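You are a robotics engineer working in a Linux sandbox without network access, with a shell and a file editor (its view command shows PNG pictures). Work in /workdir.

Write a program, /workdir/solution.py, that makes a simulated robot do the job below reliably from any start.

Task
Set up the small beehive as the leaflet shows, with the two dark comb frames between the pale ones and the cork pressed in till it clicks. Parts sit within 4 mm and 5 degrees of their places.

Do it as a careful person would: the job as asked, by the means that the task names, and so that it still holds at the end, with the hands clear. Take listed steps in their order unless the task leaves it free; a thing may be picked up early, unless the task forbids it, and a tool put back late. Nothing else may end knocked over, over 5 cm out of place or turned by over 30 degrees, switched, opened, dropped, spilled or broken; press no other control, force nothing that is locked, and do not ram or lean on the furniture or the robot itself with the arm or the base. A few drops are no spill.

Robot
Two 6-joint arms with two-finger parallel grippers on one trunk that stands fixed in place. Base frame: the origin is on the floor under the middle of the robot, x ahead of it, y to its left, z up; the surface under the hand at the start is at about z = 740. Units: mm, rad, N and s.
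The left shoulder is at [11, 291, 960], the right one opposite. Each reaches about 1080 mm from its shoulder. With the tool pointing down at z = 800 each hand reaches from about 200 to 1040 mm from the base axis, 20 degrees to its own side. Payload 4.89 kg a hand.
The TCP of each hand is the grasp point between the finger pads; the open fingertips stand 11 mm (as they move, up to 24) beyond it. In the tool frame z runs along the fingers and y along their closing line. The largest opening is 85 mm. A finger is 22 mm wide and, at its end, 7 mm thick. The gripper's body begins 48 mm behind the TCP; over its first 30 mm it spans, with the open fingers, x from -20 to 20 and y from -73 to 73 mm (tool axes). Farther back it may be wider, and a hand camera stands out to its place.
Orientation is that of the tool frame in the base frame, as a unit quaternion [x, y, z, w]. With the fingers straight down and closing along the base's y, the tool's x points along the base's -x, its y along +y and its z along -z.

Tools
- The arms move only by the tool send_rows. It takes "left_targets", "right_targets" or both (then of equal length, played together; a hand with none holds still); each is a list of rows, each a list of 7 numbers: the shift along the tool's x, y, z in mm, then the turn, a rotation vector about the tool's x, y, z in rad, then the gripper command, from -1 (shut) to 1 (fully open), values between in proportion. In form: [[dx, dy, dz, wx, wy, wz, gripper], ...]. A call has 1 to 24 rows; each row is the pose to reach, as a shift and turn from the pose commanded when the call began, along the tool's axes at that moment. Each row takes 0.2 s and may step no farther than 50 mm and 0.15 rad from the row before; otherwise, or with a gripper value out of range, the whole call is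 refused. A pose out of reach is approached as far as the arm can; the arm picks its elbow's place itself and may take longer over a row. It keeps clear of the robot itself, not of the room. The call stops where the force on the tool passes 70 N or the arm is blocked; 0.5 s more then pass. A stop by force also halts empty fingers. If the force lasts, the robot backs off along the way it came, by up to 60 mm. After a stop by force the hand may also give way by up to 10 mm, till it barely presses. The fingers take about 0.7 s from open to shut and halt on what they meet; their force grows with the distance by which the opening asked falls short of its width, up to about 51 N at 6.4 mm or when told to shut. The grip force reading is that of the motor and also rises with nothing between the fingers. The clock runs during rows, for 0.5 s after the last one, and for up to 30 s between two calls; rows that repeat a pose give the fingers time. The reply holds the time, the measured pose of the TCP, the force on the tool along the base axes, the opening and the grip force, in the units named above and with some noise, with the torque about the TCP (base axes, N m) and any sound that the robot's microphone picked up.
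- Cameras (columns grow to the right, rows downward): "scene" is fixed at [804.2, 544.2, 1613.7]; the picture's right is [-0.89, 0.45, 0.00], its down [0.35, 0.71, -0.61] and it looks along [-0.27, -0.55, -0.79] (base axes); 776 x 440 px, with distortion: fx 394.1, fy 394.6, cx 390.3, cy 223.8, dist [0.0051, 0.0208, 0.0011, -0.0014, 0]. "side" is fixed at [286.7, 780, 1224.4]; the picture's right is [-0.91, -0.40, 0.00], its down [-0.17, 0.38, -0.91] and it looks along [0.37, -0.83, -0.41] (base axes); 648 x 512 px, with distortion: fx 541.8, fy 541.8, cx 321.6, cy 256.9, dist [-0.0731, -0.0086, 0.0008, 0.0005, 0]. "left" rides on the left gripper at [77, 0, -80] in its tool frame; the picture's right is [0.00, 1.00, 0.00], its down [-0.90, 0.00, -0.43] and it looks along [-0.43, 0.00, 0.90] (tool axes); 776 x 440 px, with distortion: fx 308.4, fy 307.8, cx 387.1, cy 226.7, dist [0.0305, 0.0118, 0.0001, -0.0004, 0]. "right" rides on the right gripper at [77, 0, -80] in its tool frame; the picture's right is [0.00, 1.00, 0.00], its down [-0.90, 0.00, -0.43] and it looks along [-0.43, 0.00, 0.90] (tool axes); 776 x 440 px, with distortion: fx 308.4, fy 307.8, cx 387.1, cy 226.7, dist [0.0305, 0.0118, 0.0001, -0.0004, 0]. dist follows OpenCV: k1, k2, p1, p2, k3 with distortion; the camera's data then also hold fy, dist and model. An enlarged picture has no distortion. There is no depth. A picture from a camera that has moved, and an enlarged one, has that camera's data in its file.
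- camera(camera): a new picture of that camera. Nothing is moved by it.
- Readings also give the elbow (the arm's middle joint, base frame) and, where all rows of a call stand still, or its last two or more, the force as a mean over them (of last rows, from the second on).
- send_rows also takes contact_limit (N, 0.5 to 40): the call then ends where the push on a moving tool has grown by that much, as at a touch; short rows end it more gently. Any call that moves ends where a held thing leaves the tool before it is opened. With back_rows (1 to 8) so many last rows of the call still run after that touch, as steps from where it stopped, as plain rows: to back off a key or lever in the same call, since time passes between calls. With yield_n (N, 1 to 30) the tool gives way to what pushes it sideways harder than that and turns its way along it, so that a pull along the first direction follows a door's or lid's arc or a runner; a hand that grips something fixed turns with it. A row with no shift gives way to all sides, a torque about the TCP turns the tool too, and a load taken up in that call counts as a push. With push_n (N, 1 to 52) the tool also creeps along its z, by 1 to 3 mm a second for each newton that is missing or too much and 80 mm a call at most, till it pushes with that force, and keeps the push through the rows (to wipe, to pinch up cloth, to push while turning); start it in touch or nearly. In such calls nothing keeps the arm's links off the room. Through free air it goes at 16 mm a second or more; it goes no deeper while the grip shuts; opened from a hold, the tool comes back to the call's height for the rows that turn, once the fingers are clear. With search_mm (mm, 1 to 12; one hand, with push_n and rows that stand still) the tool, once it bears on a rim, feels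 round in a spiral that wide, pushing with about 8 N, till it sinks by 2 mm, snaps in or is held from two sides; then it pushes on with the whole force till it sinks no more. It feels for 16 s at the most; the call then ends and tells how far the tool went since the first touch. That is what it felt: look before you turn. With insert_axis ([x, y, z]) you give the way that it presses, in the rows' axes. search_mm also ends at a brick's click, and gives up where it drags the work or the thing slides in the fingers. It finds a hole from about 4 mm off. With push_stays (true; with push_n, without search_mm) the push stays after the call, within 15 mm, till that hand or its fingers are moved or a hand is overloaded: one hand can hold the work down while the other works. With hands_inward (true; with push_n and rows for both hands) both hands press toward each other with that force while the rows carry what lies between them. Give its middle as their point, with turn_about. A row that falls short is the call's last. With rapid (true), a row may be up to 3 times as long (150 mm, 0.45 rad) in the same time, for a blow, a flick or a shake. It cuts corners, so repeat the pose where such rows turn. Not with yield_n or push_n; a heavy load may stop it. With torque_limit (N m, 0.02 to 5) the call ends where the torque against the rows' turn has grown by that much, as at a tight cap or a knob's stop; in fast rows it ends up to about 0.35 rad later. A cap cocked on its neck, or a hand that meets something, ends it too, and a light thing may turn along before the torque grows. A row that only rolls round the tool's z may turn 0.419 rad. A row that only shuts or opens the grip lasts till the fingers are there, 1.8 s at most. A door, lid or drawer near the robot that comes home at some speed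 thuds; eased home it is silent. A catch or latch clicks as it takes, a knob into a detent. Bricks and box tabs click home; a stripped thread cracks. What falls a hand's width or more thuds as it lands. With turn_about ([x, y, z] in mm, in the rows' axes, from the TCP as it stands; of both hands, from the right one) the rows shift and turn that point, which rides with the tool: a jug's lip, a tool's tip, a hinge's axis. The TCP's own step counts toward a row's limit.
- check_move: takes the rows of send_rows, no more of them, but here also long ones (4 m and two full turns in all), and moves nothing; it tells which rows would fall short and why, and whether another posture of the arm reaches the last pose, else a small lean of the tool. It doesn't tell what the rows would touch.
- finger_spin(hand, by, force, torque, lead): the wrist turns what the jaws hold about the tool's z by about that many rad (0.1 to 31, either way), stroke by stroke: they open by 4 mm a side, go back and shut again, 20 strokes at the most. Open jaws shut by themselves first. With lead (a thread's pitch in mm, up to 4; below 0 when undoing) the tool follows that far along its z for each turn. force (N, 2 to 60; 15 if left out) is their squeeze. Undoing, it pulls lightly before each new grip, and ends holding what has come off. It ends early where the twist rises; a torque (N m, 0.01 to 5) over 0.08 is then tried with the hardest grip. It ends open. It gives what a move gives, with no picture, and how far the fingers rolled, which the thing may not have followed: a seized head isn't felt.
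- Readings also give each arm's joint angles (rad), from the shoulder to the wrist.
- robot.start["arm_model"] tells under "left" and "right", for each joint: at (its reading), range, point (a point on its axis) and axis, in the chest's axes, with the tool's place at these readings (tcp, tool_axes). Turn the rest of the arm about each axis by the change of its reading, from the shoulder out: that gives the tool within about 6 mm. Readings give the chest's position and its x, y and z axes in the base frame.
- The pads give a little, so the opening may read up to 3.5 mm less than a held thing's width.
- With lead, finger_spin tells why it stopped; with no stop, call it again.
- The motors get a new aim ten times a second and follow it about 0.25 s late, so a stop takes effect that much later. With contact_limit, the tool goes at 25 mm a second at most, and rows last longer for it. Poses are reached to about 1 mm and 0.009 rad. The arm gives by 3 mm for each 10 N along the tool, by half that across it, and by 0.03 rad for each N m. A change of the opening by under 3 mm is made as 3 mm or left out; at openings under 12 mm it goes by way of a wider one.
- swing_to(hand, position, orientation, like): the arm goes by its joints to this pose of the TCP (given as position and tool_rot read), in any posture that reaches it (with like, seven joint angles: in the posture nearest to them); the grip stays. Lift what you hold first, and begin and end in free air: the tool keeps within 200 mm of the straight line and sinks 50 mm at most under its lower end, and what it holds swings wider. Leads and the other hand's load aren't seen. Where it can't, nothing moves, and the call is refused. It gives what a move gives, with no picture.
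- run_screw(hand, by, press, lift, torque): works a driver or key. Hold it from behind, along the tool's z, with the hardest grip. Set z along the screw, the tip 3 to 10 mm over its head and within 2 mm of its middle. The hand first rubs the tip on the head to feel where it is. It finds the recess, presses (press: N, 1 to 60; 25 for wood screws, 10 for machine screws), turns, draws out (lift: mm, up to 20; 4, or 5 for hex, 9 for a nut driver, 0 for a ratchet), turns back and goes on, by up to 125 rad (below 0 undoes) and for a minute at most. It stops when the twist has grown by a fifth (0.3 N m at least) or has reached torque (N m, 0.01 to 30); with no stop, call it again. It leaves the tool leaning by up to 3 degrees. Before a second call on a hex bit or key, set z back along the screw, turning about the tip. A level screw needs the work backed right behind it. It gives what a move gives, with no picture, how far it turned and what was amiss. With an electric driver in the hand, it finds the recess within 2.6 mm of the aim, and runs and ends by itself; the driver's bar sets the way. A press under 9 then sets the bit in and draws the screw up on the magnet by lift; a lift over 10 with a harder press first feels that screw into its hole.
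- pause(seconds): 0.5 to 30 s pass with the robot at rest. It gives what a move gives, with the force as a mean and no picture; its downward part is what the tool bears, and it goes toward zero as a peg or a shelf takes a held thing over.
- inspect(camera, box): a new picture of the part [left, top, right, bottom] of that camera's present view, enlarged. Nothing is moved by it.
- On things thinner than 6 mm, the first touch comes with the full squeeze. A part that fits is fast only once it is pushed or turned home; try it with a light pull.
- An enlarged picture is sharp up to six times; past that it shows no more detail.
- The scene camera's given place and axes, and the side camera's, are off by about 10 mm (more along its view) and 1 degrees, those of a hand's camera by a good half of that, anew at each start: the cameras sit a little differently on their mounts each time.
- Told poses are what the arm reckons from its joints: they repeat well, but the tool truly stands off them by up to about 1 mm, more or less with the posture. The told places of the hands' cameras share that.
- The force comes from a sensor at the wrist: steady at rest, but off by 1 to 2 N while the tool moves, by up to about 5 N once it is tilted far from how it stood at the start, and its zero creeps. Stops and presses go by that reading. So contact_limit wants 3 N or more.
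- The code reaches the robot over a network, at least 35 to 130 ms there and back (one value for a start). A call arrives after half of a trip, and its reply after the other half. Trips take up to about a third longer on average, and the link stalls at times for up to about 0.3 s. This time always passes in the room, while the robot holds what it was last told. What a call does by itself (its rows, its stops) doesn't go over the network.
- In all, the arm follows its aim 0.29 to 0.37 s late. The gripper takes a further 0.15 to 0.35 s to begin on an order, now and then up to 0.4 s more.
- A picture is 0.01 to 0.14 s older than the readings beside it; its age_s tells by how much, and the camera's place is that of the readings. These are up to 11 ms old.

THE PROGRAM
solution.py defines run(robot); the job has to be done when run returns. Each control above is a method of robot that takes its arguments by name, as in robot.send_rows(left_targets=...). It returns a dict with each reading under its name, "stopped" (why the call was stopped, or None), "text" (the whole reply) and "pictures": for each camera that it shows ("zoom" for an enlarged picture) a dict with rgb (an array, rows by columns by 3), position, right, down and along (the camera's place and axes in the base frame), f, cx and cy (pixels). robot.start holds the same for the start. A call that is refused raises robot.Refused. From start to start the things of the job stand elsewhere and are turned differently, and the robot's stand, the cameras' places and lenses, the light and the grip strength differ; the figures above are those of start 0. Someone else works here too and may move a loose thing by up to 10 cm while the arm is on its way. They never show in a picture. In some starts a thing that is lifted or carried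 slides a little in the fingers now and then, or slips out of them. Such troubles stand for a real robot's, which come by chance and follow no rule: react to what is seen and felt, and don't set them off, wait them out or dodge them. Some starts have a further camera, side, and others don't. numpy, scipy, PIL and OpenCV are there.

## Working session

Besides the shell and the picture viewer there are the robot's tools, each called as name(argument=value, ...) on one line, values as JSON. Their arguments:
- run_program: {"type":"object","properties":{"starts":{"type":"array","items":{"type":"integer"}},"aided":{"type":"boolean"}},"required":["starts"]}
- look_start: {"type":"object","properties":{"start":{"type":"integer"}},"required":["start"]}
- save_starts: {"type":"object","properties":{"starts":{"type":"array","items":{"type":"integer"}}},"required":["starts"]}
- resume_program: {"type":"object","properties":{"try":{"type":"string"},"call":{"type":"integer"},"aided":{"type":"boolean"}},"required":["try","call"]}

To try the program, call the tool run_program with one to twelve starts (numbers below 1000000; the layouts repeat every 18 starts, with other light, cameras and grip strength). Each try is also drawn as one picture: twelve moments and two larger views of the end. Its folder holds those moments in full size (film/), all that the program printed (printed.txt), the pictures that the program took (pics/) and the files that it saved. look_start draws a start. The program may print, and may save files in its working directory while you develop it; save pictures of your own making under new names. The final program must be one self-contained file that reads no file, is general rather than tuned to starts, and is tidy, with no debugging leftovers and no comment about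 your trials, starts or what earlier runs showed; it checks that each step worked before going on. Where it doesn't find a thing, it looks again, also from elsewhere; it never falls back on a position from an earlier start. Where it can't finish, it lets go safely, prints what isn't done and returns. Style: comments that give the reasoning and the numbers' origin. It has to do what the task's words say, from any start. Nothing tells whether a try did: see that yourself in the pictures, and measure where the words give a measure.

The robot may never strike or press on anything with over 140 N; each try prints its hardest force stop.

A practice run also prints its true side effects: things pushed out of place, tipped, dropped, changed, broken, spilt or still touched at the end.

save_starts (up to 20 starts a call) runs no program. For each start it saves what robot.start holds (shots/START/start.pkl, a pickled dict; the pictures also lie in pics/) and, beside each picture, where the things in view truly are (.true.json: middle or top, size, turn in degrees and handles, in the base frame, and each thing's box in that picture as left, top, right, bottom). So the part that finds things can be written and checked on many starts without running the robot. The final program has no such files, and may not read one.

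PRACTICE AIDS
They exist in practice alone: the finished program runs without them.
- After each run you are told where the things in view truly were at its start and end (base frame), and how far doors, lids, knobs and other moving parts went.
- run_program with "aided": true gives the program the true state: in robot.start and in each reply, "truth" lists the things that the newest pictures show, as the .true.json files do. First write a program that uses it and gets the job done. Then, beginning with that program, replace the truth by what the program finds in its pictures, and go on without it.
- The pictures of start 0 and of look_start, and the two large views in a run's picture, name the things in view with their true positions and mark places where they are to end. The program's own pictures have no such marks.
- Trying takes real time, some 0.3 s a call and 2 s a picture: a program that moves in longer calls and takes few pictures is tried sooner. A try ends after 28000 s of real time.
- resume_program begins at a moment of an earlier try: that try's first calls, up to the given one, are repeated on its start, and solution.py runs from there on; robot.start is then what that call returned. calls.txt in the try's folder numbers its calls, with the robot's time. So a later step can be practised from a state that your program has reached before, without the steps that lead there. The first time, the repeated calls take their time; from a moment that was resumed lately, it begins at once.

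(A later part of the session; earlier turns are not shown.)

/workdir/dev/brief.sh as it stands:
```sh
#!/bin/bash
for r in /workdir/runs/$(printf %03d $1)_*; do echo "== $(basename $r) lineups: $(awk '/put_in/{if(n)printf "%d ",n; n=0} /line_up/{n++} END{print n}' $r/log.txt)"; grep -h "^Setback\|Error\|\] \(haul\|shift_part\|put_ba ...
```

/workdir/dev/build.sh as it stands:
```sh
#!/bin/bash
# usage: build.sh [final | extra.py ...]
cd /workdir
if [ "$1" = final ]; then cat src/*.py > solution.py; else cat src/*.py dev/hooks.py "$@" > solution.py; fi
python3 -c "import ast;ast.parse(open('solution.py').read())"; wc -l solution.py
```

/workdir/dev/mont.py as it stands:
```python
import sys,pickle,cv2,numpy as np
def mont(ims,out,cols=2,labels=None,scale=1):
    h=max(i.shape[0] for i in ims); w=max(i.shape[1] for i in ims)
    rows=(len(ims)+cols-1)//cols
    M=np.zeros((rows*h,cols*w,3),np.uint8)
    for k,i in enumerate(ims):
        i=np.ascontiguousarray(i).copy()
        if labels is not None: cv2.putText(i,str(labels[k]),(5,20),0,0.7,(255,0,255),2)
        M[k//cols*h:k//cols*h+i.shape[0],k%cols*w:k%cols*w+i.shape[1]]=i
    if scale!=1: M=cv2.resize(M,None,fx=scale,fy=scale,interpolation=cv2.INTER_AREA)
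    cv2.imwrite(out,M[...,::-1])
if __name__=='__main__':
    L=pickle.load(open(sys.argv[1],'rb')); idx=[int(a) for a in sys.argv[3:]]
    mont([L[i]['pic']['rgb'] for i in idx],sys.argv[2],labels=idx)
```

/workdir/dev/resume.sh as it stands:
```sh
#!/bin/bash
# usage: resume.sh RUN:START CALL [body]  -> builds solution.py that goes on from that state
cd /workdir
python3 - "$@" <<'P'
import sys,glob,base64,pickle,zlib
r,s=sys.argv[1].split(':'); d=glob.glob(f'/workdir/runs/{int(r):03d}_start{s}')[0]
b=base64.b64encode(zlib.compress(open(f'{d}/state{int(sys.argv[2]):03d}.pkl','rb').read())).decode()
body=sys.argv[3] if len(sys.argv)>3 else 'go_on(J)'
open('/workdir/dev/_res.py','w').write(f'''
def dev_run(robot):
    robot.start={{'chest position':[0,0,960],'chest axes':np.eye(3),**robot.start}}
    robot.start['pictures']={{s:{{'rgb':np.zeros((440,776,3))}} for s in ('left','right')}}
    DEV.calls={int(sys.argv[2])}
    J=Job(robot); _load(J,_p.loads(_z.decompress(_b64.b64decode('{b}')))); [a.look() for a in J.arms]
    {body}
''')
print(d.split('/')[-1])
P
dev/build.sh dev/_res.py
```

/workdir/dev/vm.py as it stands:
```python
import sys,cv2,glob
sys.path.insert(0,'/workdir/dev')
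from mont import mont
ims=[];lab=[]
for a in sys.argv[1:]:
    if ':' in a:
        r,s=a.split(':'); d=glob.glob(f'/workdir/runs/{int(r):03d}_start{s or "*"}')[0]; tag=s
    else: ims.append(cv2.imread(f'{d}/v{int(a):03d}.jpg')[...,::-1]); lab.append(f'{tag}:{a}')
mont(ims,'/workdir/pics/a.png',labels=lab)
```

resume_program(try="041_start121", call=225)

```text
start 121: the program ran to its end; ended at 549 s after 47 calls; force stops 0; side effects: hive cork is still touched; picture: runs/044_start121/film.png
truly, at the start (base frame, mm): hive box middle [554.0, -93.0, 802.0], turned 84.0 degrees; foundation frame middle [710.0, -265.0, 798.0], turned -90.0 degrees; comb frame middle [710.0, -315.0, 798.0], turned -90.0 degrees; comb frame middle [710.0, -415.0, 798.0], turned -90.0 degrees; foundation frame middle [710.0, -365.0, 798.0], turned -90.0 degrees; syrup feeder middle [763.0, 49.0, 790.0], turned -6.0 degrees; entrance gate middle [568.0, 76.0, 744.0], turned -90.0 degrees; crown board middle [533.0, -355.0, 752.0], turned -100.0 degrees; hive roof middle [558.0, 262.0, 786.0], turned -93.0 degrees; cork middle [778.0, 326.0, 753.0], turned -120.0 degrees; leaflet middle [955.0, 212.0, 873.0], turned -78.0 degrees
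truly, at the end (base frame, mm): hive box middle [554.0, -96.0, 802.0], turned 83.0 degrees; foundation frame middle [531.0, -173.0, 806.0], turned -97.0 degrees; comb frame middle [535.0, -137.0, 806.0], turned -97.0 degrees; comb frame middle [540.0, -101.0, 806.0], turned -97.0 degrees; foundation frame middle [543.0, -65.0, 806.0], turned -97.0 degrees; entrance gate middle [626.0, -147.0, 796.0], turned 83.0 degrees; crown board middle [541.0, -94.0, 868.0], turned 83.0 degrees; hive roof middle [558.0, 262.0, 786.0], turned -93.0 degrees; cork middle [541.0, -94.0, 914.0], turned 166.0 degrees
END calls 272 pics 16 sim 548.7 real 155 cpu 5 missing ['cork', 'roof']
```

```bash
cd /workdir && grep "lowered\|Setback\|push_n\|limit': 5\| BOX" runs/044_start121/log.txt | sed 's/asked.*at \[/at [/; s/ T \[[^]]*\]//; s/stopped in row [0-9]* ([a-z]* hand)://' | grep -v "moved 0\.[0-9]mm" | cut -c1-140
```

```text
     #236 left {'contact_limit': 5} rows 8 at [540.2, -94.2, 911.9] F [-0.8, -0.4, 0.3] w 33.6 STOP  the force on the tool changed by as muc
     #237 left {'push_n': 8} rows 12 at [540.6, -93.6, 903.4] F [-1.3, 1.2, 8.7] w 33.6   
   lowered cork 3.6
     #242 left {'contact_limit': 5} rows 8 at [541.2, -94.5, 912.0] F [-0.3, 0.1, 0.0] w 33.6 STOP  the force on the tool changed by as much
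     #243 left {'push_n': 8} rows 12 at [541.0, -94.4, 903.5] F [-1.8, 1.3, 8.2] w 33.6   
   lowered cork 3.9
     #248 left {'contact_limit': 5} rows 8 at [540.2, -95.8, 912.7] F [0.1, -0.4, -0.2] w 33.6 STOP  the force on the tool changed by as muc
     #249 left {'push_n': 8} rows 12 at [540.3, -95.4, 906.4] F [0.1, 0.5, -0.1] w 33.6   
   lowered cork 6.2
     #254 left {'contact_limit': 5} rows 9 at [537.5, -94.1, 912.7] F [0.1, -0.6, 0.4] w 33.6 STOP  the force on the tool changed by as much
     #255 left {'push_n': 8} rows 12 at [537.7, -94.4, 912.7] F [-0.4, -0.2, 8.1] w 33.6   
     #256 left {'push_n': 8, 'search_mm': 3} rows 12 at [539.5, -94.3, 903.7] F [0.8, -0.6, 1.0] w 33.6 STOP  it sank and bears again, or is
   lowered cork 4.4
     #261 left {'contact_limit': 5} rows 8 at [542.3, -93.4, 913.0] F [-0.8, 0.0, 1.3] w 33.6 STOP  the force on the tool changed by as much
     #262 left {'push_n': 8} rows 12 at [542.4, -93.8, 913.0] F [-2.3, 1.3, 8.6] w 33.6   
     #263 left {'push_n': 8, 'search_mm': 3} rows 12 at [539.7, -95.3, 903.4] F [0.0, 0.5, 1.2] w 33.6 STOP  it sank and bears again, or is 
   lowered cork 3.7
     #268 left {'contact_limit': 5} rows 8 at [541.0, -97.2, 912.8] F [-0.2, -0.3, 0.6] w 33.6 STOP  the force on the tool changed by as muc
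     #269 left {'push_n': 8} rows 12 at [541.2, -97.3, 912.6] F [-0.1, -0.2, 7.8] w 33.6   
     #270 left {'push_n': 8, 'search_mm': 3} rows 12 at [539.4, -93.8, 903.7] F [-0.7, -1.0, 0.4] w 33.6 STOP  it sank and bears again, or i
   lowered cork 4.3
```

```bash
cd /workdir && dev/build.sh
```

```text
2443 solution.py
```

run_program(starts=[124,125,126,127])

```text
start 124: the program ran to its end; ended at 535 s after 262 calls; force stops 0; side effects: none; picture: runs/045_start124/film.png
truly, at the start (base frame, mm): hive box middle [606.0, -92.0, 802.0], turned -89.0 degrees; foundation frame middle [710.0, -265.0, 798.0], turned -90.0 degrees; comb frame middle [710.0, -315.0, 798.0], turned -90.0 degrees; comb frame middle [710.0, -415.0, 798.0], turned -90.0 degrees; foundation frame middle [710.0, -365.0, 798.0], turned -90.0 degrees; syrup feeder middle [750.0, 195.0, 790.0], turned -99.0 degrees; entrance gate middle [836.0, -57.0, 744.0], turned -174.0 degrees; crown board middle [533.0, -392.0, 752.0], turned -94.0 degrees; hive roof middle [554.0, 198.0, 786.0], turned -93.0 degrees; cork middle [707.0, 326.0, 753.0], turned 61.0 degrees
truly, at the end (base frame, mm): hive box middle [606.0, -92.0, 802.0], turned -89.0 degrees; foundation frame middle [617.0, -13.0, 806.0], turned -89.0 degrees; comb frame middle [618.0, -49.0, 806.0], turned -89.0 degrees; comb frame middle [619.0, -85.0, 806.0], turned -89.0 degrees; foundation frame middle [619.0, -121.0, 806.0], turned -89.0 degrees; syrup feeder middle [620.0, -166.0, 802.0], turned -89.0 degrees; entrance gate middle [528.0, -50.0, 796.0], turned -89.0 degrees; crown board middle [619.0, -92.0, 868.0], turned -89.0 degrees; hive roof middle [618.0, -91.0, 894.0], turned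 -89.0 degrees; cork middle [619.0, -92.0, 881.0], turned 50.0 degrees
END calls 262 pics 83 sim 534.8 real 602 cpu 65 missing []

start 125: the program ran to its end; ended at 2221 s after 597 calls; force stops 0; side effects: none; picture: runs/045_start125/film.png
truly, at the start (base frame, mm): hive box middle [486.0, -97.0, 802.0], turned 15.0 degrees; foundation frame middle [610.0, -265.0, 798.0], turned -90.0 degrees; comb frame middle [610.0, -315.0, 798.0], turned -90.0 degrees; comb frame middle [610.0, -415.0, 798.0], turned -90.0 degrees; foundation frame middle [610.0, -365.0, 798.0], turned -90.0 degrees; syrup feeder middle [643.0, 179.0, 790.0], turned 101.0 degrees; entrance gate middle [684.0, 92.0, 744.0], turned 12.0 degrees; crown board middle [434.0, -352.0, 752.0], turned -91.0 degrees; hive roof middle [460.0, 226.0, 786.0], turned -90.0 degrees; cork middle [659.0, 395.0, 753.0], turned 51.0 degrees; leaflet middle [856.0, 193.0, 873.0], turned -82.0 degrees
truly, at the end (base frame, mm): hive box middle [486.0, -97.0, 802.0], turned 15.0 degrees; foundation frame middle [463.0, -81.0, 763.0], turned 97.0 degrees; comb frame middle [610.0, -315.0, 798.0], turned -90.0 degrees; comb frame middle [610.0, -415.0, 798.0], turned -90.0 degrees; foundation frame middle [610.0, -365.0, 798.0], turned -90.0 degrees; syrup feeder middle [643.0, 179.0, 790.0], turned 101.0 degrees; entrance gate middle [684.0, 92.0, 744.0], turned 12.0 degrees; crown board middle [434.0, -352.0, 752.0], turned -91.0 degrees; hive roof middle [460.0, 226.0, 786.0], turned -90.0 degrees; cork middle [659.0, 395.0, 753.0], turned 51.0 degrees
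END calls 597 pics 230 sim 2220.6 real 2748 cpu 1087 missing ['first pale frame', 'second pale frame', 'first dark frame', 'second dark frame', 'feeder', 'gate', 'crown board', 'cork', 'roof']

start 126: the program ran to its end; ended at 497 s after 256 calls; force stops 0; side effects: none; picture: runs/045_start126/film.png
truly, at the start (base frame, mm): hive box middle [564.0, -111.0, 802.0], turned -110.0 degrees; foundation frame middle [660.0, -315.0, 798.0], turned -90.0 degrees; comb frame middle [660.0, -365.0, 798.0], turned -90.0 degrees; comb frame middle [660.0, -465.0, 798.0], turned -90.0 degrees; foundation frame middle [660.0, -415.0, 798.0], turned -90.0 degrees; syrup feeder middle [739.0, 51.0, 790.0], turned -7.0 degrees; entrance gate middle [638.0, 137.0, 744.0], turned 178.0 degrees; crown board middle [484.0, -403.0, 752.0], turned -87.0 degrees; hive roof middle [495.0, 225.0, 786.0], turned -90.0 degrees; cork middle [634.0, 384.0, 753.0], turned -159.0 degrees; leaflet middle [910.0, 182.0, 873.0], turned -82.0 degrees
truly, at the end (base frame, mm): hive box middle [564.0, -111.0, 802.0], turned -110.0 degrees; foundation frame middle [603.0, -41.0, 806.0], turned -110.0 degrees; comb frame middle [591.0, -75.0, 806.0], turned -110.0 degrees; comb frame middle [579.0, -109.0, 806.0], turned -110.0 degrees; foundation frame middle [566.0, -142.0, 806.0], turned -110.0 degrees; syrup feeder middle [551.0, -184.0, 802.0], turned 70.0 degrees; entrance gate middle [506.0, -43.0, 796.0], turned -110.0 degrees; crown board middle [577.0, -115.0, 868.0], turned -110.0 degrees; hive roof middle [576.0, -115.0, 894.0], turned -110.0 degrees; cork middle [577.0, -115.0, 881.0], turned 166.0 degrees
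END calls 256 pics 82 sim 497.2 real 570 cpu 66 missing []

start 127: the program ran to its end; ended at 529 s after 264 calls; force stops 0; side effects: none; picture: runs/045_start127/film.png
truly, at the start (base frame, mm): hive box middle [553.0, -60.0, 802.0], turned 110.0 degrees; foundation frame middle [660.0, -265.0, 798.0], turned -90.0 degrees; comb frame middle [660.0, -315.0, 798.0], turned -90.0 degrees; comb frame middle [660.0, -415.0, 798.0], turned -90.0 degrees; foundation frame middle [660.0, -365.0, 798.0], turned -90.0 degrees; syrup feeder middle [698.0, 160.0, 790.0], turned -123.0 degrees; entrance gate middle [618.0, 450.0, 744.0], turned -142.0 degrees; crown board middle [492.0, -359.0, 752.0], turned -95.0 degrees; hive roof middle [507.0, 219.0, 786.0], turned -91.0 degrees; cork middle [724.0, 359.0, 753.0], turned -29.0 degrees; leaflet middle [911.0, 226.0, 873.0], turned -80.0 degrees
truly, at the end (base frame, mm): hive box middle [554.0, -60.0, 802.0], turned 110.0 degrees; foundation frame middle [569.0, -139.0, 806.0], turned -70.0 degrees; comb frame middle [556.0, -106.0, 806.0], turned -70.0 degrees; comb frame middle [544.0, -71.0, 806.0], turned -70.0 degrees; foundation frame middle [531.0, -38.0, 806.0], turned -70.0 degrees; syrup feeder middle [515.0, 4.0, 802.0], turned 110.0 degrees; entrance gate middle [641.0, -73.0, 796.0], turned 110.0 degrees; crown board middle [541.0, -65.0, 868.0], turned -69.0 degrees; hive roof middle [542.0, -64.0, 894.0], turned -69.0 degrees; cork middle [541.0, -65.0, 881.0], turned -85.0 degrees
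END calls 264 pics 83 sim 528.8 real 600 cpu 65 missing []
```

run_program(starts=[128,129,130,131])

```text
start 128: the program ran to its end; ended at 526 s after 263 calls; force stops 0; side effects: none; picture: runs/046_start128/film.png
truly, at the start (base frame, mm): hive box middle [662.0, -6.0, 802.0], turned 2.0 degrees; foundation frame middle [760.0, -165.0, 798.0], turned -90.0 degrees; comb frame middle [760.0, -215.0, 798.0], turned -90.0 degrees; comb frame middle [760.0, -315.0, 798.0], turned -90.0 degrees; foundation frame middle [760.0, -265.0, 798.0], turned -90.0 degrees; syrup feeder middle [805.0, 206.0, 790.0], turned -76.0 degrees; entrance gate middle [870.0, -14.0, 744.0], turned -56.0 degrees; crown board middle [597.0, -259.0, 752.0], turned -92.0 degrees; hive roof middle [610.0, 365.0, 786.0], turned -94.0 degrees; cork middle [772.0, 466.0, 753.0], turned -52.0 degrees
truly, at the end (base frame, mm): hive box middle [660.0, -6.0, 802.0], turned 2.0 degrees; foundation frame middle [580.0, 4.0, 806.0], turned 2.0 degrees; comb frame middle [616.0, 5.0, 806.0], turned 2.0 degrees; comb frame middle [653.0, 6.0, 806.0], turned 2.0 degrees; foundation frame middle [689.0, 8.0, 806.0], turned 2.0 degrees; syrup feeder middle [734.0, 9.0, 802.0], turned -178.0 degrees; entrance gate middle [619.0, -85.0, 796.0], turned 2.0 degrees; crown board middle [659.0, 7.0, 868.0], turned 2.0 degrees; hive roof middle [659.0, 7.0, 894.0], turned -178.0 degrees; cork middle [659.0, 7.0, 881.0], turned -108.0 degrees
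END calls 263 pics 83 sim 525.7 real 648 cpu 70 missing []

start 129: the program ran to its end; ended at 706 s after 375 calls; force stops 0; side effects: none; picture: runs/046_start129/film.png
truly, at the start (base frame, mm): hive box middle [481.0, -14.0, 802.0], turned -96.0 degrees; foundation frame middle [610.0, -215.0, 798.0], turned -90.0 degrees; comb frame middle [610.0, -265.0, 798.0], turned -90.0 degrees; comb frame middle [610.0, -365.0, 798.0], turned -90.0 degrees; foundation frame middle [610.0, -315.0, 798.0], turned -90.0 degrees; syrup feeder middle [694.0, 131.0, 790.0], turned -178.0 degrees; entrance gate middle [490.0, 200.0, 744.0], turned -174.0 degrees; crown board middle [427.0, -273.0, 752.0], turned -85.0 degrees; hive roof middle [464.0, 374.0, 786.0], turned 1.0 degrees; cork middle [677.0, 382.0, 753.0], turned -177.0 degrees; leaflet middle [870.0, 275.0, 873.0], turned -80.0 degrees
truly, at the end (base frame, mm): hive box middle [506.0, -12.0, 802.0], turned -100.0 degrees; foundation frame middle [532.0, 63.0, 806.0], turned -100.0 degrees; comb frame middle [525.0, 28.0, 806.0], turned -100.0 degrees; comb frame middle [519.0, -7.0, 806.0], turned -100.0 degrees; foundation frame middle [513.0, -42.0, 806.0], turned -101.0 degrees; syrup feeder middle [504.0, -86.0, 802.0], turned -101.0 degrees; entrance gate middle [437.0, 44.0, 796.0], turned -100.0 degrees; crown board middle [519.0, -15.0, 868.0], turned -100.0 degrees; hive roof middle [519.0, -13.0, 894.0], turned -100.0 degrees; cork middle [519.0, -15.0, 881.0], turned 108.0 degrees
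END calls 375 pics 124 sim 706.2 real 925 cpu 78 missing []

start 130: the program ran to its end; ended at 788 s after 382 calls; force stops 0; side effects: none; picture: runs/046_start130/film.png
truly, at the start (base frame, mm): hive box middle [619.0, 36.0, 802.0], turned 28.0 degrees; foundation frame middle [760.0, -215.0, 798.0], turned -90.0 degrees; comb frame middle [760.0, -265.0, 798.0], turned -90.0 degrees; comb frame middle [760.0, -365.0, 798.0], turned -90.0 degrees; foundation frame middle [760.0, -315.0, 798.0], turned -90.0 degrees; syrup feeder middle [820.0, -143.0, 790.0], turned -90.0 degrees; entrance gate middle [849.0, 481.0, 744.0], turned -173.0 degrees; crown board middle [588.0, -283.0, 752.0], turned -91.0 degrees; hive roof middle [627.0, 388.0, 786.0], turned 83.0 degrees; cork middle [778.0, 388.0, 753.0], turned 59.0 degrees
truly, at the end (base frame, mm): hive box middle [616.0, 35.0, 802.0], turned 28.0 degrees; foundation frame middle [540.0, 10.0, 806.0], turned 28.0 degrees; comb frame middle [572.0, 26.0, 806.0], turned 28.0 degrees; comb frame middle [603.0, 43.0, 806.0], turned 28.0 degrees; foundation frame middle [636.0, 60.0, 806.0], turned 28.0 degrees; syrup feeder middle [675.0, 82.0, 802.0], turned -152.0 degrees; entrance gate middle [615.0, -54.0, 796.0], turned 28.0 degrees; crown board middle [610.0, 47.0, 868.0], turned 28.0 degrees; hive roof middle [609.0, 47.0, 894.0], turned 28.0 degrees; cork middle [610.0, 47.0, 881.0], turned 118.0 degrees
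END calls 382 pics 116 sim 788.1 real 919 cpu 96 missing []

start 131: the program ran to its end; ended at 633 s after 305 calls; force stops 0; side effects: none; picture: runs/046_start131/film.png
truly, at the start (base frame, mm): hive box middle [476.0, -71.0, 802.0], turned -129.0 degrees; foundation frame middle [660.0, -265.0, 798.0], turned -90.0 degrees; comb frame middle [660.0, -315.0, 798.0], turned -90.0 degrees; comb frame middle [660.0, -415.0, 798.0], turned -90.0 degrees; foundation frame middle [660.0, -365.0, 798.0], turned -90.0 degrees; syrup feeder middle [719.0, 104.0, 790.0], turned 30.0 degrees; entrance gate middle [702.0, -95.0, 744.0], turned -54.0 degrees; crown board middle [488.0, -366.0, 752.0], turned -90.0 degrees; hive roof middle [521.0, 226.0, 786.0], turned -85.0 degrees; cork middle [629.0, 499.0, 753.0], turned 153.0 degrees; leaflet middle [921.0, 209.0, 873.0], turned -80.0 degrees
truly, at the end (base frame, mm): hive box middle [477.0, -70.0, 802.0], turned -129.0 degrees; foundation frame middle [536.0, -16.0, 806.0], turned -129.0 degrees; comb frame middle [514.0, -44.0, 806.0], turned -129.0 degrees; comb frame middle [491.0, -73.0, 806.0], turned -130.0 degrees; foundation frame middle [468.0, -101.0, 806.0], turned -129.0 degrees; syrup feeder middle [440.0, -135.0, 802.0], turned 51.0 degrees; entrance gate middle [444.0, 12.0, 796.0], turned -129.0 degrees; crown board middle [486.0, -78.0, 868.0], turned -129.0 degrees; hive roof middle [486.0, -79.0, 894.0], turned -129.0 degrees; cork middle [486.0, -78.0, 881.0], turned 80.0 degrees
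END calls 305 pics 98 sim 633.3 real 768 cpu 106 missing []
```

```bash
cd /workdir && dev/brief.sh 45; dev/brief.sh 46
```

```text
== 045_start124 lineups: 2 2 2 2 2 1 1 1 1
== 045_start125 lineups: 0
Setback: the first pale frame slipped out of the fingers.
Setback: the first pale frame is not to be found.
   plan first pale frame None
[152 t488] haul first pale frame
   plan first pale frame None
   plan first pale frame None
   plan first pale frame None
   plan first pale frame None
   plan first pale frame None
   plan first pale frame None
Setback: no arm can take the first pale frame as it lies.
Setback: the first pale frame is not to be found.
Setback: the first pale frame is not to be found.
Setback: the first pale frame is not to be found.
   plan first pale frame None
[514 t1880] haul first pale frame
   plan first pale frame None
   plan first pale frame None
   plan first pale frame None
   plan first pale frame None
   plan first pale frame None
   plan first pale frame None
Setback: no arm can take the first pale frame as it lies.
Setback: the first pale frame is not to be found.
== 045_start126 lineups: 2 2 2 2 2 1 1 1 1
== 045_start127 lineups: 2 2 2 2 2 1 1 1 1
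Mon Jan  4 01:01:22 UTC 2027
== 046_start128 lineups: 2 2 2 2 2 1 1 1 1
== 046_start129 lineups: 2 2 2 2 2 6 6 6 4 1 1 1
Setback: the gate catches 52 mm above its seat.
Setback: the gate catches 54 mm above its seat.
Setback: the gate catches 53 mm above its seat.
== 046_start130 lineups: 2 2 2 2 2 1 6 1 1 2
Setback: the feeder slipped out of the fingers.
   plan feeder None
[148 t324] haul feeder
   plan feeder None
   plan feeder None
   plan feeder None
   plan feeder ('right', 'odd', '(-3.8,0.0,98.2 h180.0 t-175.7,0.0)', 12, 30, (0.42), 'lean', 25, 'room', (29.9))
   plan feeder ('right', 'odd', '(-3.8,0.0,98.2 h180.0 t-175.7,0.0)', 12, 30, (0.42), 'lean', 25, 'room', (23.0))
   plan feeder ('left', 'odd', '(10.0,0.0,109.7 h180.0 t158.2,-0.0)', 12, 30, (0.95), 'lean', 57, 'room', (33.4))
[169 t384] shift_part feeder right  (830.0,-48.6,740.0 h30.0 t0.0,0.0)
[178 t402] put_back right
Setback: the crown board catches 8 mm above its seat.
[292 t618] put_back right
== 046_start131 lineups: 2 2 2 2 2 1 1 1 1
Setback: the crown board slipped out of the fingers.
Setback: the cork is not where it was.
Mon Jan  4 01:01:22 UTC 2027
```

```bash
cd /workdir && n=$(grep -n "Setback: the gate catches" runs/046_start129/log.txt | head -1 | cut -d: -f1); m=$(grep -n "lowered gate" runs/046_start129/log.txt | cut -d: -f1); h=$(grep -n "hand_over" runs/046_start129/log.txt | cut -d: -f1); sed -n "${h},${m}p" runs/046_start129/log.txt | awk '/ GATE /{k=$1; if(k==last)next; last=k} / BOX /{k=$1; if(k==lb)next; lb=k} {print}' | grep -v "contact_limit': 10\|\] go\|line_up" | sed 's/asked.*at \[/at [/; s/stopped in row.*//; s/ width 22.0//; s/^ *//' | head -48 | cut -c1-150
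```

```text
[154 t316] hand_over left
v54 GATE q1.00 n120 c0.82 moved 0.4mm 0.2deg (523.5,41.1,916.9 h-30.3 t14.3,-8.2)
grasp [-37.36  -0.51  22.48] axis tilt [55.29  0.36] width 40.0
[158 t327] close_in right gate 
[158 t327] approach right gate 
v55 GATE q0.99 n143 c0.82 moved 0.4mm 0.8deg (523.5,40.8,917.2 h-31.1 t14.3,-8.5)
v56 GATE q0.98 n144 c0.83 moved 0.5mm 0.5deg (523.1,40.9,917.4 h-30.7 t14.5,-8.4)
#164 right {'contact_limit': 6} rows 7 at [498.9, -0.3, 999.1] F [0.4, -1.9, -1.7] T [0.31, -0.02, 0.09] w 40.0   
taken,
[167 t345] put_in right
[167 t345] bring right
v57 GATE q0.99 n81 c0.47 moved 0.5mm 0.8deg (400.5,39.9,828.5 h-96.4 t-0.5,-0.4)
grasp [-2.67  0.18 94.47] axis tilt [-11.57   0.38]  vs seat [  0.42 -19.39  77.02] [ 0.48 -0.48 -0.29]
v57 BOX q0.92 n166 c0.66 moved 0.7mm 0.1deg (494.6,-13.1,739.6 h-96.1 t-0.0,-0.0)
[172 t358] lower right 62.0 0
v58 GATE q0.99 n83 c0.48 moved 0.6mm 0.2deg (418.9,37.9,813.8 h-96.0 t-0.1,0.2)
grasp [-2.04  0.22 94.57] axis tilt [-11.7    0.34]  vs seat [ 0.41 -1.39 62.3 ] [-0.24 -0.11  0.07]
v58 BOX q0.91 n172 c0.68 moved 0.5mm 0.0deg (494.3,-12.9,739.9 h-96.1 t-0.0,-0.0)
#175 right {'contact_limit': 5} rows 24 at [397.8, 39.6, 849.5] F [1.5, -0.3, -1.0] T [0.09, 0.18, 0.03] w 22.0 STOP 
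v59 GATE q0.93 n88 c0.51 moved 0.5mm 0.3deg (420.2,38.5,813.8 h-96.1 t0.1,0.1)
grasp [-2.55  0.29 94.52] axis tilt [-11.46   0.41]  vs seat [-0.24  0.28 62.01] [-0.13  0.16  0.02]
v59 BOX q0.92 n173 c0.69 moved 1.2mm 0.1deg (495.5,-12.9,739.7 h-96.1 t-0.1,-0.1)
#178 right {'contact_limit': 5} rows 24 at [399.0, 39.4, 896.8] F [0.3, -0.2, -0.8] T [0.05, 0.19, 0.0] w 22.0 STOP 
v60 GATE q0.98 n96 c0.55 moved 0.6mm 0.3deg (420.6,37.7,813.0 h-96.2 t-0.3,0.3)
grasp [-2.23 -0.19 94.75] axis tilt [-11.57   0.69]  vs seat [ 0.72 -0.46 61.49] [-0.35 -0.33 -0.11]
v60 BOX q0.91 n172 c0.68 moved 0.5mm 0.2deg (495.9,-13.0,739.5 h-96.4 t-0.0,-0.0)
v61 GATE q0.98 n95 c0.55 moved 0.2mm 0.2deg (422.0,38.5,813.8 h-96.2 t-0.1,0.3)
grasp [-2.48 -0.15 94.7 ] axis tilt [-11.54   0.78]  vs seat [ 0.03  0.17 62.3 ] [-0.28 -0.11  0.2 ]
v61 BOX q0.92 n172 c0.68 moved 1.4mm 0.3deg (497.3,-12.8,739.7 h-96.6 t-0.0,-0.1)
v62 GATE q0.98 n94 c0.54 moved 0.3mm 0.1deg (423.2,39.3,813.5 h-96.3 t-0.1,-0.0)
grasp [-2.57  0.11 94.6 ] axis tilt [-11.57   0.82]  vs seat [-0.22 -0.21 61.89] [-0.02 -0.07  0.33]
v62 BOX q0.91 n170 c0.67 moved 0.8mm 0.2deg (497.9,-12.4,739.6 h-96.9 t-0.0,-0.0)
#185 right {'contact_limit': 5} rows 24 at [402.9, 40.9, 896.4] F [-1.7, 1.4, -1.1] T [0.08, 0.06, -0.1] w 22.0 STOP 
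v63 GATE q0.97 n95 c0.55 moved 0.4mm 0.2deg (424.6,39.1,813.2 h-97.1 t0.1,-0.1)
grasp [-2.27 -0.1  94.55] axis tilt [-11.59   0.83]  vs seat [ 0.63  0.38 61.68] [ 0.1   0.08 -0.28]
v63 BOX q0.92 n172 c0.68 moved 1.1mm 0.2deg (499.0,-12.6,739.7 h-97.1 t-0.0,-0.0)
#188 right {'contact_limit': 5} rows 24 at [403.2, 41.1, 847.4] F [0.1, 0.3, -1.0] T [0.01, 0.14, 0.0] w 22.0 STOP 
v64 GATE q0.98 n96 c0.55 moved 0.3mm 0.2deg (425.5,38.8,813.8 h-97.0 t0.1,-0.0)
grasp [-2.33  0.13 94.37] axis tilt [-11.36   0.75]  vs seat [ 1.01  0.03 62.11] [-0.02  0.12  0.11]
v64 BOX q0.91 n171 c0.68 moved 1.1mm 0.2deg (500.0,-13.0,739.6 h-96.9 t-0.0,0.0)
#191 right {'contact_limit': 5} rows 24 at [405.6, 39.8, 854.3] F [-0.1, 0.1, -0.8] T [0.02, 0.06, 0.0] w 22.0 STOP 
v65 GATE q0.96 n93 c0.54 moved 0.6mm 0.3deg (427.0,38.8,813.5 h-96.9 t-0.3,-0.1)
grasp [-2.87 -0.05 94.69] axis tilt [-11.16   0.7 ]  vs seat [ 0.36  0.6  61.97] [ 0.14 -0.28  0.04]
v65 BOX q0.92 n173 c0.69 moved 1.8mm 0.3deg (501.6,-13.8,739.3 h-96.6 t-0.0,-0.0)
#194 right {'contact_limit': 5} rows 24 at [405.4, 40.1, 895.1] F [1.2, -0.3, -1.4] T [-0.02, 0.13, 0.02] w 22.0 STOP 
Setback: the gate catches 52 mm above its seat.
[194 t399] recover gate
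[199 t412] check_seated left gate
```

```bash
cd /workdir && n=$(grep -n "Setback" runs/045_start125/log.txt | head -1 | cut -d: -f1); sed -n "$((n-14)),$((n+22))p" runs/045_start125/log.txt | grep -v "FRAME q" | cut -c1-190; grep ANYHOW runs/045_start125/log.txt | sed -n '1,14p'
```

```text
[25 t61] go right (606.8,-265.1,961.5 h-179.8 t180.0,0.7) 
     #28 right {'contact_limit': 10} rows 5 asked [-0.04 -0.41 73.68] at [606.5, -265.1, 887.9] F [-0.4, 0.0, -0.3] T [0.0, -0.08, -0.01] w 40.3   
     #30 right {'contact_limit': 10} rows 4 asked [-2.39  0.2   9.41] at [608.5, -265.1, 878.2] F [0.2, 0.3, 0.8] T [-0.03, 0.04, -0.01] w 40.3   
     #31 right {'contact_limit': 6} rows 7 asked [-0.17 -0.07 27.93] at [608.9, -265.5, 850.1] F [-0.1, 0.5, 0.0] T [-0.08, -0.02, 0.0] w 40.3   
   taken, width 21.8
     grasp [-1.02  0.43 97.93] axis tilt [ 0.34 -0.11] width 21.8
[34 t100] put_in right
[34 t100] bring right
[34 t100] go right (406.0,-106.2,1000.0 h-75.0 t-46.6,173.8)
     #36 right {} rows 17 asked [201.95 160.27   1.77] at [407.6, -108.0, 1000.0] F [0.3, 0.5, -0.2] T [-0.07, 0.05, -0.01] w 0.0 STOP stopped in row 16 (right hand): the held thing left the
Setback: the first pale frame slipped out of the fingers.
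[36 t105] recover first pale frame
[39 t110] go right (418.3,-154.3,1004.0 h-75.2 t46.1,-174.0)
[41 t112] check_seated right first pale frame
[42 t112] go right (341.1,-175.1,1003.4 h-75.0 t-46.4,173.7)
     v15 BOX q0.94 n211 c0.86 moved 0.7mm 0.2deg (481.4,-85.8,739.5 h14.6 t-0.1,-0.0)
     v16 BOX q0.96 n230 c0.88 moved 0.4mm 0.1deg (481.5,-85.5,739.4 h14.7 t-0.1,0.1)
[46 t118] find_again first pale frame
[46 t118] go right (463.9,-235.1,1054.0 h-135.0 t127.3,127.3)
[48 t121] go right (294.2,-220.9,1054.0 h-135.0 t127.3,127.3)
[50 t124] go right (280.0,-51.2,1054.0 h-135.0 t127.3,127.3)
[52 t126] locate_anyhow first pale frame  
   ANYHOW [17, 18, 19] q0.58 c0.32 a0.3 [463. -83. 763.] tilt 88 None
[52 t126] go right (519.4,-209.9,953.5 h-135.0 t127.3,127.3)
[54 t142] go right (349.7,-195.8,953.5 h-135.0 t127.3,127.3)
[56 t144] go right (335.5,-26.1,953.5 h-135.0 t127.3,127.3)
   ANYHOW [20, 21, 22] q0.51 c0.23 a0.4 [463. -82. 762.] tilt 89 None
[58 t147] go left (277.3,-57.8,1054.0 h90.0 t0.0,180.0)
[58 t147] go right (450.0,-660.0,1150.0 h-120.0 t-90.0,-155.9)
[61 t169] go left (407.3,52.2,1054.0 h90.0 t0.0,180.0)
[63 t172] go left (537.3,-57.8,1054.0 h90.0 t0.0,180.0)
[65 t174] locate_anyhow first pale frame  
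   ANYHOW [17, 18, 19] q0.58 c0.32 a0.3 [463. -83. 763.] tilt 88 None
   ANYHOW [20, 21, 22] q0.51 c0.23 a0.4 [463. -82. 762.] tilt 89 None
   ANYHOW [17, 18, 19, 23, 24, 25] q0.55 c0.38 a0.5 [462. -81. 762.] tilt 89 None
   ANYHOW [26, 27, 28] q0.50 c0.22 a0.4 [463. -82. 762.] tilt 88 None
   ANYHOW [23, 24, 25, 29, 30, 31] q0.56 c0.31 a0.0 [462. -81. 764.] tilt 89 None
   ANYHOW [32, 33, 34] q0.52 c0.24 a0.9 [463. -82. 762.] tilt 88 None
   ANYHOW [29, 30, 31, 35, 36, 37] q0.37 c0.27 a1.4 [462. -84. 766.] tilt 88 None
   ANYHOW [38, 39, 40] q0.53 c0.23 a0.7 [456. -83. 762.] tilt 89 None
   ANYHOW [35, 36, 37, 41, 42, 43] q0.45 c0.26 a1.1 [462. -83. 763.] tilt 87 None
   ANYHOW [44, 45, 46] q0.48 c0.22 a0.4 [463. -82. 762.] tilt 89 None
   ANYHOW [41, 42, 43, 47, 48, 49] q0.35 c0.27 a0.8 [486. -76. 814.] tilt 71 None
   ANYHOW [53, 54, 55] q0.47 c0.27 a1.0 [497. -77. 762.] tilt 88 None
   ANYHOW [56, 57, 58] q0.58 c0.33 a0.8 [463. -82. 762.] tilt 89 None
   ANYHOW [59, 60, 61] q0.56 c0.36 a1.0 [463. -83. 763.] tilt 87 None
```

```bash
cd /workdir && python3 dev/vm.py 45:125 15 21 46:129 58 59; grep "limit': 5\|lowered gate" runs/046_start129/log.txt | sed -n '/#175/,/lowered gate/p' | sed 's/.*at \[/[/; s/ T.*STOP stopped in row/ row/; s/(right.*//' | awk '{printf "%s %s %s | ", $3, $(NF-1), $NF}'
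```

```text
849.5] row 21 | 896.8] row 8 | 896.4] row 9 | 847.4] row 22 | 854.3] row 18 | 895.1] row 9 | 895.1] row 10 | 898.7] row 7 | 897.6] row 8 | 895.3] row 10 | 898.1] row 8 | 897.4] row 9 | 895.9] row 10 | 897.8] row 8 | 896.8] row 9 | 895.6] row 10 | 895.0] row 9 | 897.4] row 9 | 854.7] row 18 | 899.6] row 8 | 896.6] row 9 | 844.4] row 24 | 0.7 gate 0.7 | 
```

View /workdir/pics/a.png

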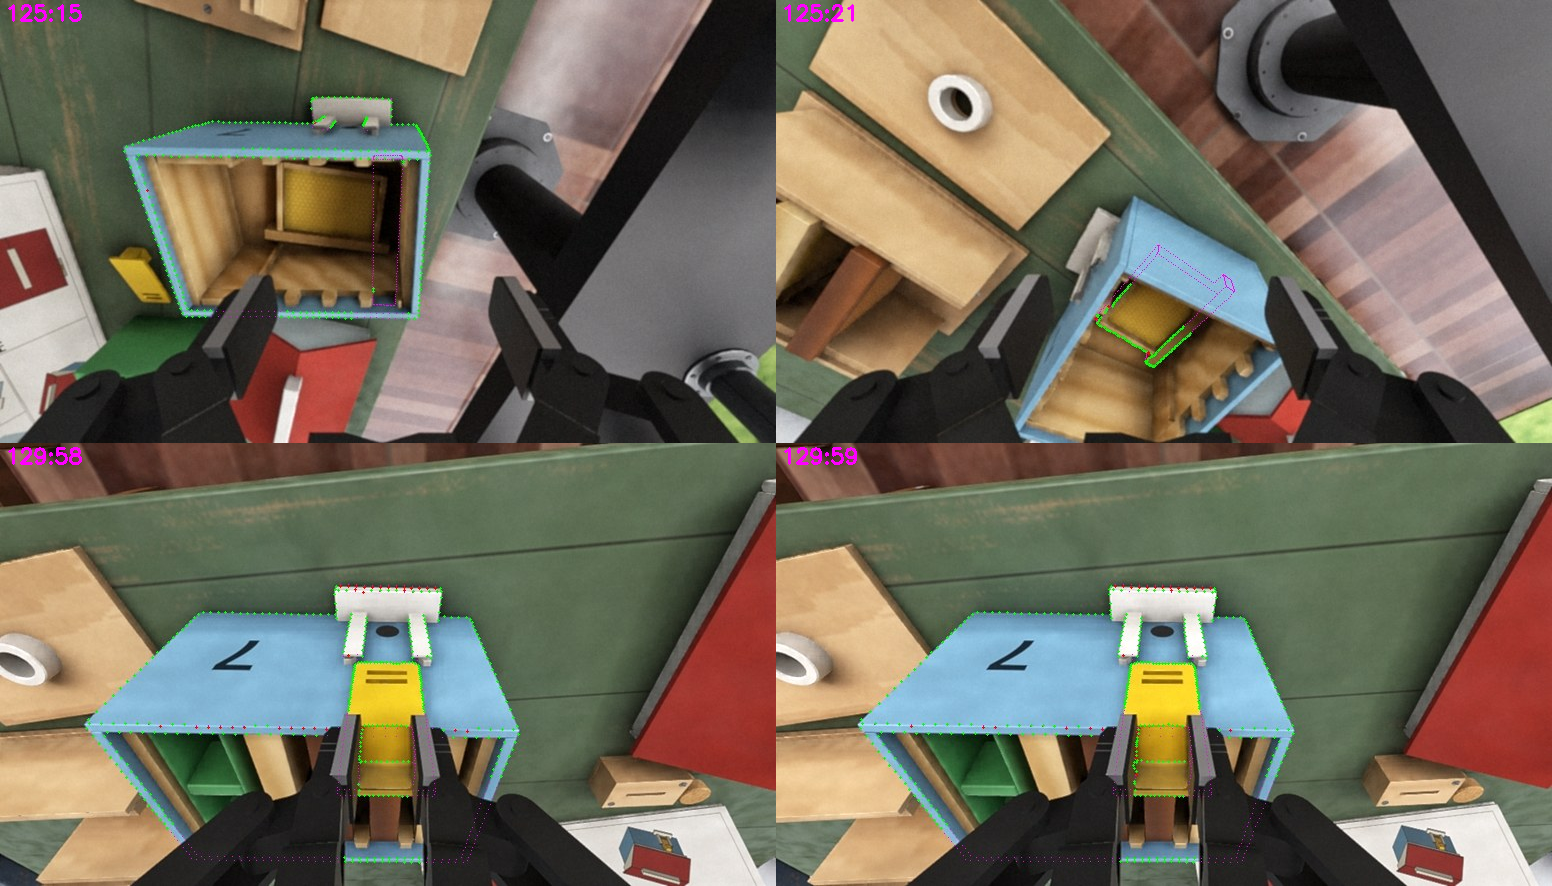

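```bash
cd /workdir && n=$(grep -n "Setback: the crown" runs/046_start130/log.txt | head -1 | cut -d: -f1); h=$(grep -n "fetch crown" runs/046_start130/log.txt | head -1| cut -d: -f1); m=$(grep -n "lowered crown" runs/046_start130/log.txt | cut -d: -f1); sed -n "${h},${m}p" runs/046_start130/log.txt | awk '/ BOARD /{next} / BOX /{k=$1; if(k==lb)next; lb=k} {print}' | grep "grasp\|BOX\|limit': 5\|Setback\|line_up" | sed 's/{.*at \[/at [/; s/stopped in row.*//; s/ width 4[0-9.]*//; s/^ *//; s/ F \[.*//; s/moved.*deg//' | cut -c1-130;  dev/resume.sh 46:129 167 "a=J.holder(); J.bring(a); J.line_up(a,62,(0,0)); J.line_up(a,62,(0,0)); [(lambda r: print('H',h,round(J.height(J.gate),1),(inv(J.box.pose@J.gate.seat)@J.gate.pose)[:2,3],J.box.pose[:3,:3].T@r['right_ft_force']))(a.send([J.goal(a,h)]*2,contact_limit=20)) for h in [*range(62,46,-2),*range(44,0,-5),1]]; J.line_up(a,62,(0,0))"
```

```text
grasp [-0.52 -0.1  31.97] axis tilt [-0.22 -0.11]
grasp [ 0.    0.06 31.93] axis tilt [-0.28 -0.2 ]  vs seat [49.81  0.9  62.27] [ 0.06 -0.07 -0.37]
v81 BOX q0.75 n81 c0.39  (609.8,46.7,739.8 h28.3 t-0.1,-0.0)
[262 t580] line_up right 12.0 [0 0]
grasp [ 0.08 -0.06 31.84] axis tilt [-0.26 -0.16]  vs seat [-0.1  -0.19 11.78] [-0.07  0.02  0.18]
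v82 BOX q0.84 n84 c0.40  (609.9,46.9,739.8 h28.3 t-0.0,-0.0)
#265 right at [609.9, 46.7, 891.6]
[265 t585] line_up right 12.0 [0 0]
grasp [-0.92  0.2  31.97] axis tilt [ 3.22 -0.04]  vs seat [ 0.27 -0.92 11.85] [-3.39 -0.01 -0.31]
v83 BOX q0.83 n85 c0.40  (609.8,46.9,739.7 h28.3 t0.0,-0.1)
grasp [-0.63  0.33 31.95] axis tilt [ 3.14 -0.06]  vs seat [ 0.43 -0.1  11.79] [ 0.07  0.07 -0.07]
v84 BOX q0.77 n50 c0.29  (609.9,46.5,739.5 h28.3 t-0.0,-0.1)
#270 right at [608.8, 47.6, 891.7]
[270 t591] line_up right 12.0 [0 1]
grasp [-1.43  0.27 31.87] axis tilt [ 6.6  -0.06]  vs seat [-0.21 -1.18 11.99] [-3.43  0.05 -0.13]
v85 BOX q0.78 n50 c0.29  (609.9,46.7,739.5 h28.3 t-0.0,-0.1)
grasp [-1.95 -0.14 31.68] axis tilt [ 6.59 -0.05]  vs seat [-0.76 -1.1  11.87] [ 0.03 -0.14 -0.07]
v86 BOX q0.93 n50 c0.33  (609.8,46.8,739.6 h28.3 t-0.0,-0.0)
#275 right at [608.6, 49.9, 891.4]
[275 t597] line_up right 12.0 [ 0 -1]
grasp [-2.42  0.3  31.74] axis tilt [ 9.86 -0.03]  vs seat [ 0.78  1.31 11.77] [-3.03  0.17 -0.13]
v87 BOX q0.86 n50 c0.31  (609.9,46.5,739.5 h28.3 t-0.0,-0.1)
grasp [-2.38  0.34 31.73] axis tilt [ 9.77 -0.02]  vs seat [-0.3   1.2  12.06] [ 0.3  -0.2   0.28]
v88 BOX q1.00 n49 c0.34  (610.0,46.6,739.5 h28.3 t-0.1,-0.1)
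#280 right at [609.1, 48.8, 891.4]
[280 t603] line_up right 12.0 [1 0]
grasp [-1.92  0.   31.93] axis tilt [ 7.27 -0.06]  vs seat [-0.81  0.49 12.23] [ 2.38  0.08 -0.17]
v89 BOX q1.00 n49 c0.34  (610.0,46.6,739.3 h28.3 t-0.1,-0.1)
grasp [-2.09  0.11 31.78] axis tilt [ 7.43 -0.15]  vs seat [-0.54 -0.46 11.88] [-0.3   0.01 -0.17]
v90 BOX q0.92 n49 c0.32  (609.8,46.9,739.5 h28.3 t-0.0,-0.1)
#285 right at [609.1, 49.4, 892.1]
[285 t609] line_up right 12.0 [-1  0]
grasp [-2.49 -0.11 31.5 ] axis tilt [10.11 -0.11]  vs seat [ 0.7  -0.07 12.14] [-2.71  0.01 -0.04]
v91 BOX q0.89 n50 c0.33  (610.1,46.7,739.5 h28.2 t-0.1,-0.1)
grasp [-2.62  0.06 31.66] axis tilt [10.14 -0.08]  vs seat [ 0.98  0.41 12.06] [-0.1   0.18  0.09]
v92 BOX q1.00 n49 c0.34  (610.0,46.7,739.6 h28.2 t-0.1,-0.1)
#290 right at [607.7, 48.6, 895.0]
Setback: the crown board catches 8 mm above its seat.
#296 right at [592.1, -282.9, 819.4]
#297 right at [592.2, -282.7, 771.3]
grasp [-0.02  0.24 31.15] axis tilt [-0.   -0.14]  vs seat [173.68 280.5   24.07] [  -0.28    0.02 -118.96]
grasp [ 0.05  0.37 31.26] axis tilt [ 0.04 -0.11]  vs seat [49.44  0.11 62.59] [ 0.01  0.05 -0.07]
v96 BOX q0.74 n80 c0.39  (609.6,47.0,739.7 h28.3 t-0.1,-0.1)
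[314 t666] line_up right 12.0 [0 0]
grasp [ 0.43  0.02 31.07] axis tilt [-0.   -0.08]  vs seat [-0.65  0.3  11.69] [-0.04 -0.03 -0.1 ]
v97 BOX q0.85 n85 c0.40  (610.0,46.9,739.8 h28.3 t-0.0,-0.0)
#317 right at [609.9, 47.5, 887.1]
046_start129
2450 solution.py
```

resume_program(try="046_start129", call=167)

```text
start 129: the program ran to its end; ended at 386 s after 31 calls; force stops 0; side effects: hive gate is still touched; picture: runs/047_start129/film.png
truly, at the start (base frame, mm): hive box middle [481.0, -14.0, 802.0], turned -96.0 degrees; foundation frame middle [610.0, -215.0, 798.0], turned -90.0 degrees; comb frame middle [610.0, -265.0, 798.0], turned -90.0 degrees; comb frame middle [610.0, -365.0, 798.0], turned -90.0 degrees; foundation frame middle [610.0, -315.0, 798.0], turned -90.0 degrees; syrup feeder middle [694.0, 131.0, 790.0], turned -178.0 degrees; entrance gate middle [490.0, 200.0, 744.0], turned -174.0 degrees; crown board middle [427.0, -273.0, 752.0], turned -85.0 degrees; hive roof middle [464.0, 374.0, 786.0], turned 1.0 degrees; cork middle [677.0, 382.0, 753.0], turned -177.0 degrees; leaflet middle [870.0, 275.0, 873.0], turned -80.0 degrees
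truly, at the end (base frame, mm): hive box middle [482.0, -12.0, 802.0], turned -96.0 degrees; foundation frame middle [505.0, 66.0, 806.0], turned -96.0 degrees; comb frame middle [499.0, 30.0, 806.0], turned -96.0 degrees; comb frame middle [495.0, -6.0, 806.0], turned -96.0 degrees; foundation frame middle [492.0, -42.0, 806.0], turned -96.0 degrees; syrup feeder middle [486.0, -86.0, 802.0], turned -96.0 degrees; entrance gate middle [410.0, 39.0, 857.0], turned -96.0 degrees; crown board middle [427.0, -273.0, 752.0], turned -85.0 degrees; hive roof middle [464.0, 374.0, 786.0], turned 1.0 degrees; cork middle [677.0, 382.0, 753.0], turned -177.0 degrees
END calls 198 pics 6 sim 386.0 real 365 cpu 3 missing ['gate', 'crown board', 'cork', 'roof']
```

```bash
cd /workdir && grep "^H\|grasp\| BOX" runs/047_start129/log.txt | awk '/ BOX /{k=$1; if(k==lb)next; lb=k} {print}' | cut -c1-140
```

```text
     grasp [-2.32  0.32 94.35] axis tilt [-11.68  -0.02] width 22.0  vs seat [  0.34 -20.14  77.41] [ 0.24 -0.07  0.29]
     v2 BOX q0.93 n167 c0.66 moved 0.8mm 0.1deg (494.3,-13.0,740.1 h-96.1 t-0.0,-0.0)
     grasp [-2.54  0.42 94.73] axis tilt [-11.69  -0.07] width 22.0  vs seat [-0.28 -0.29 61.68] [0.04 0.02 0.29]
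     v3 BOX q0.91 n171 c0.68 moved 0.6mm 0.1deg (494.5,-12.7,739.6 h-96.1 t-0.0,0.0)
     grasp [-2.55  0.41 94.76] axis tilt [-11.71  -0.07] width 22.0  vs seat [ 0.01 -0.53 61.98] [0.09 0.02 0.38]
     v4 BOX q0.92 n172 c0.68 moved 0.0mm 0.1deg (494.6,-12.7,739.5 h-96.1 t-0.0,-0.0)
H 62 62.0 [-0.2  -0.69] [-1.02 -1.72 -1.9 ]
H 60 60.0 [ 0.07 -0.19] [-0.03  0.3  -1.1 ]
H 58 58.1 [ 0.08 -0.4 ] [-0.15  0.49 -1.3 ]
H 56 56.1 [ 0.07 -0.3 ] [-0.21  0.98 -1.4 ]
H 54 54.0 [ 0.19 -0.49] [ 0.29  1.04 -0.9 ]
H 52 52.1 [ 0.31 -0.65] [-0.2  -1.93 -0.5 ]
H 50 50.4 [-0.07 -0.1 ] [-0.51 -1.86 -1.1 ]
H 48 47.9 [0.12 0.1 ] [ 0.5   0.96 -1.2 ]
H 44 44.0 [0.23 0.01] [-0.46  0.55 -1.2 ]
H 39 38.7 [0.24 0.11] [ 0.77  0.28 -0.8 ]
H 34 33.5 [ 0.18 -0.3 ] [ 0.08  1.11 -1.1 ]
H 29 28.8 [-0.04 -0.13] [ 0.35 -0.47 -0.6 ]
H 24 24.4 [-0.04 -0.04] [ 0.01  0.81 -0.7 ]
H 19 19.2 [-0.24 -0.07] [-0.23  0.28 -1.2 ]
H 14 14.0 [ 0.07 -0.02] [-1.   -1.92 -0.5 ]
H 9 8.6 [-0.59  0.21] [-0.03  0.3  -1.3 ]
H 4 3.7 [-0.    0.46] [ 0.18  1.13 -0.9 ]
H 1 1.3 [0.01 0.27] [ 0.05  1.41 -0.9 ]
     grasp [-2.75  0.28 94.73] axis tilt [-11.6   -0.09] width 22.0  vs seat [ 0.17  0.38 61.8 ] [ 0.04 -0.02 -0.07]
     v5 BOX q0.92 n172 c0.68 moved 1.0mm 0.2deg (495.5,-12.8,739.8 h-96.3 t-0.0,-0.1)
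```

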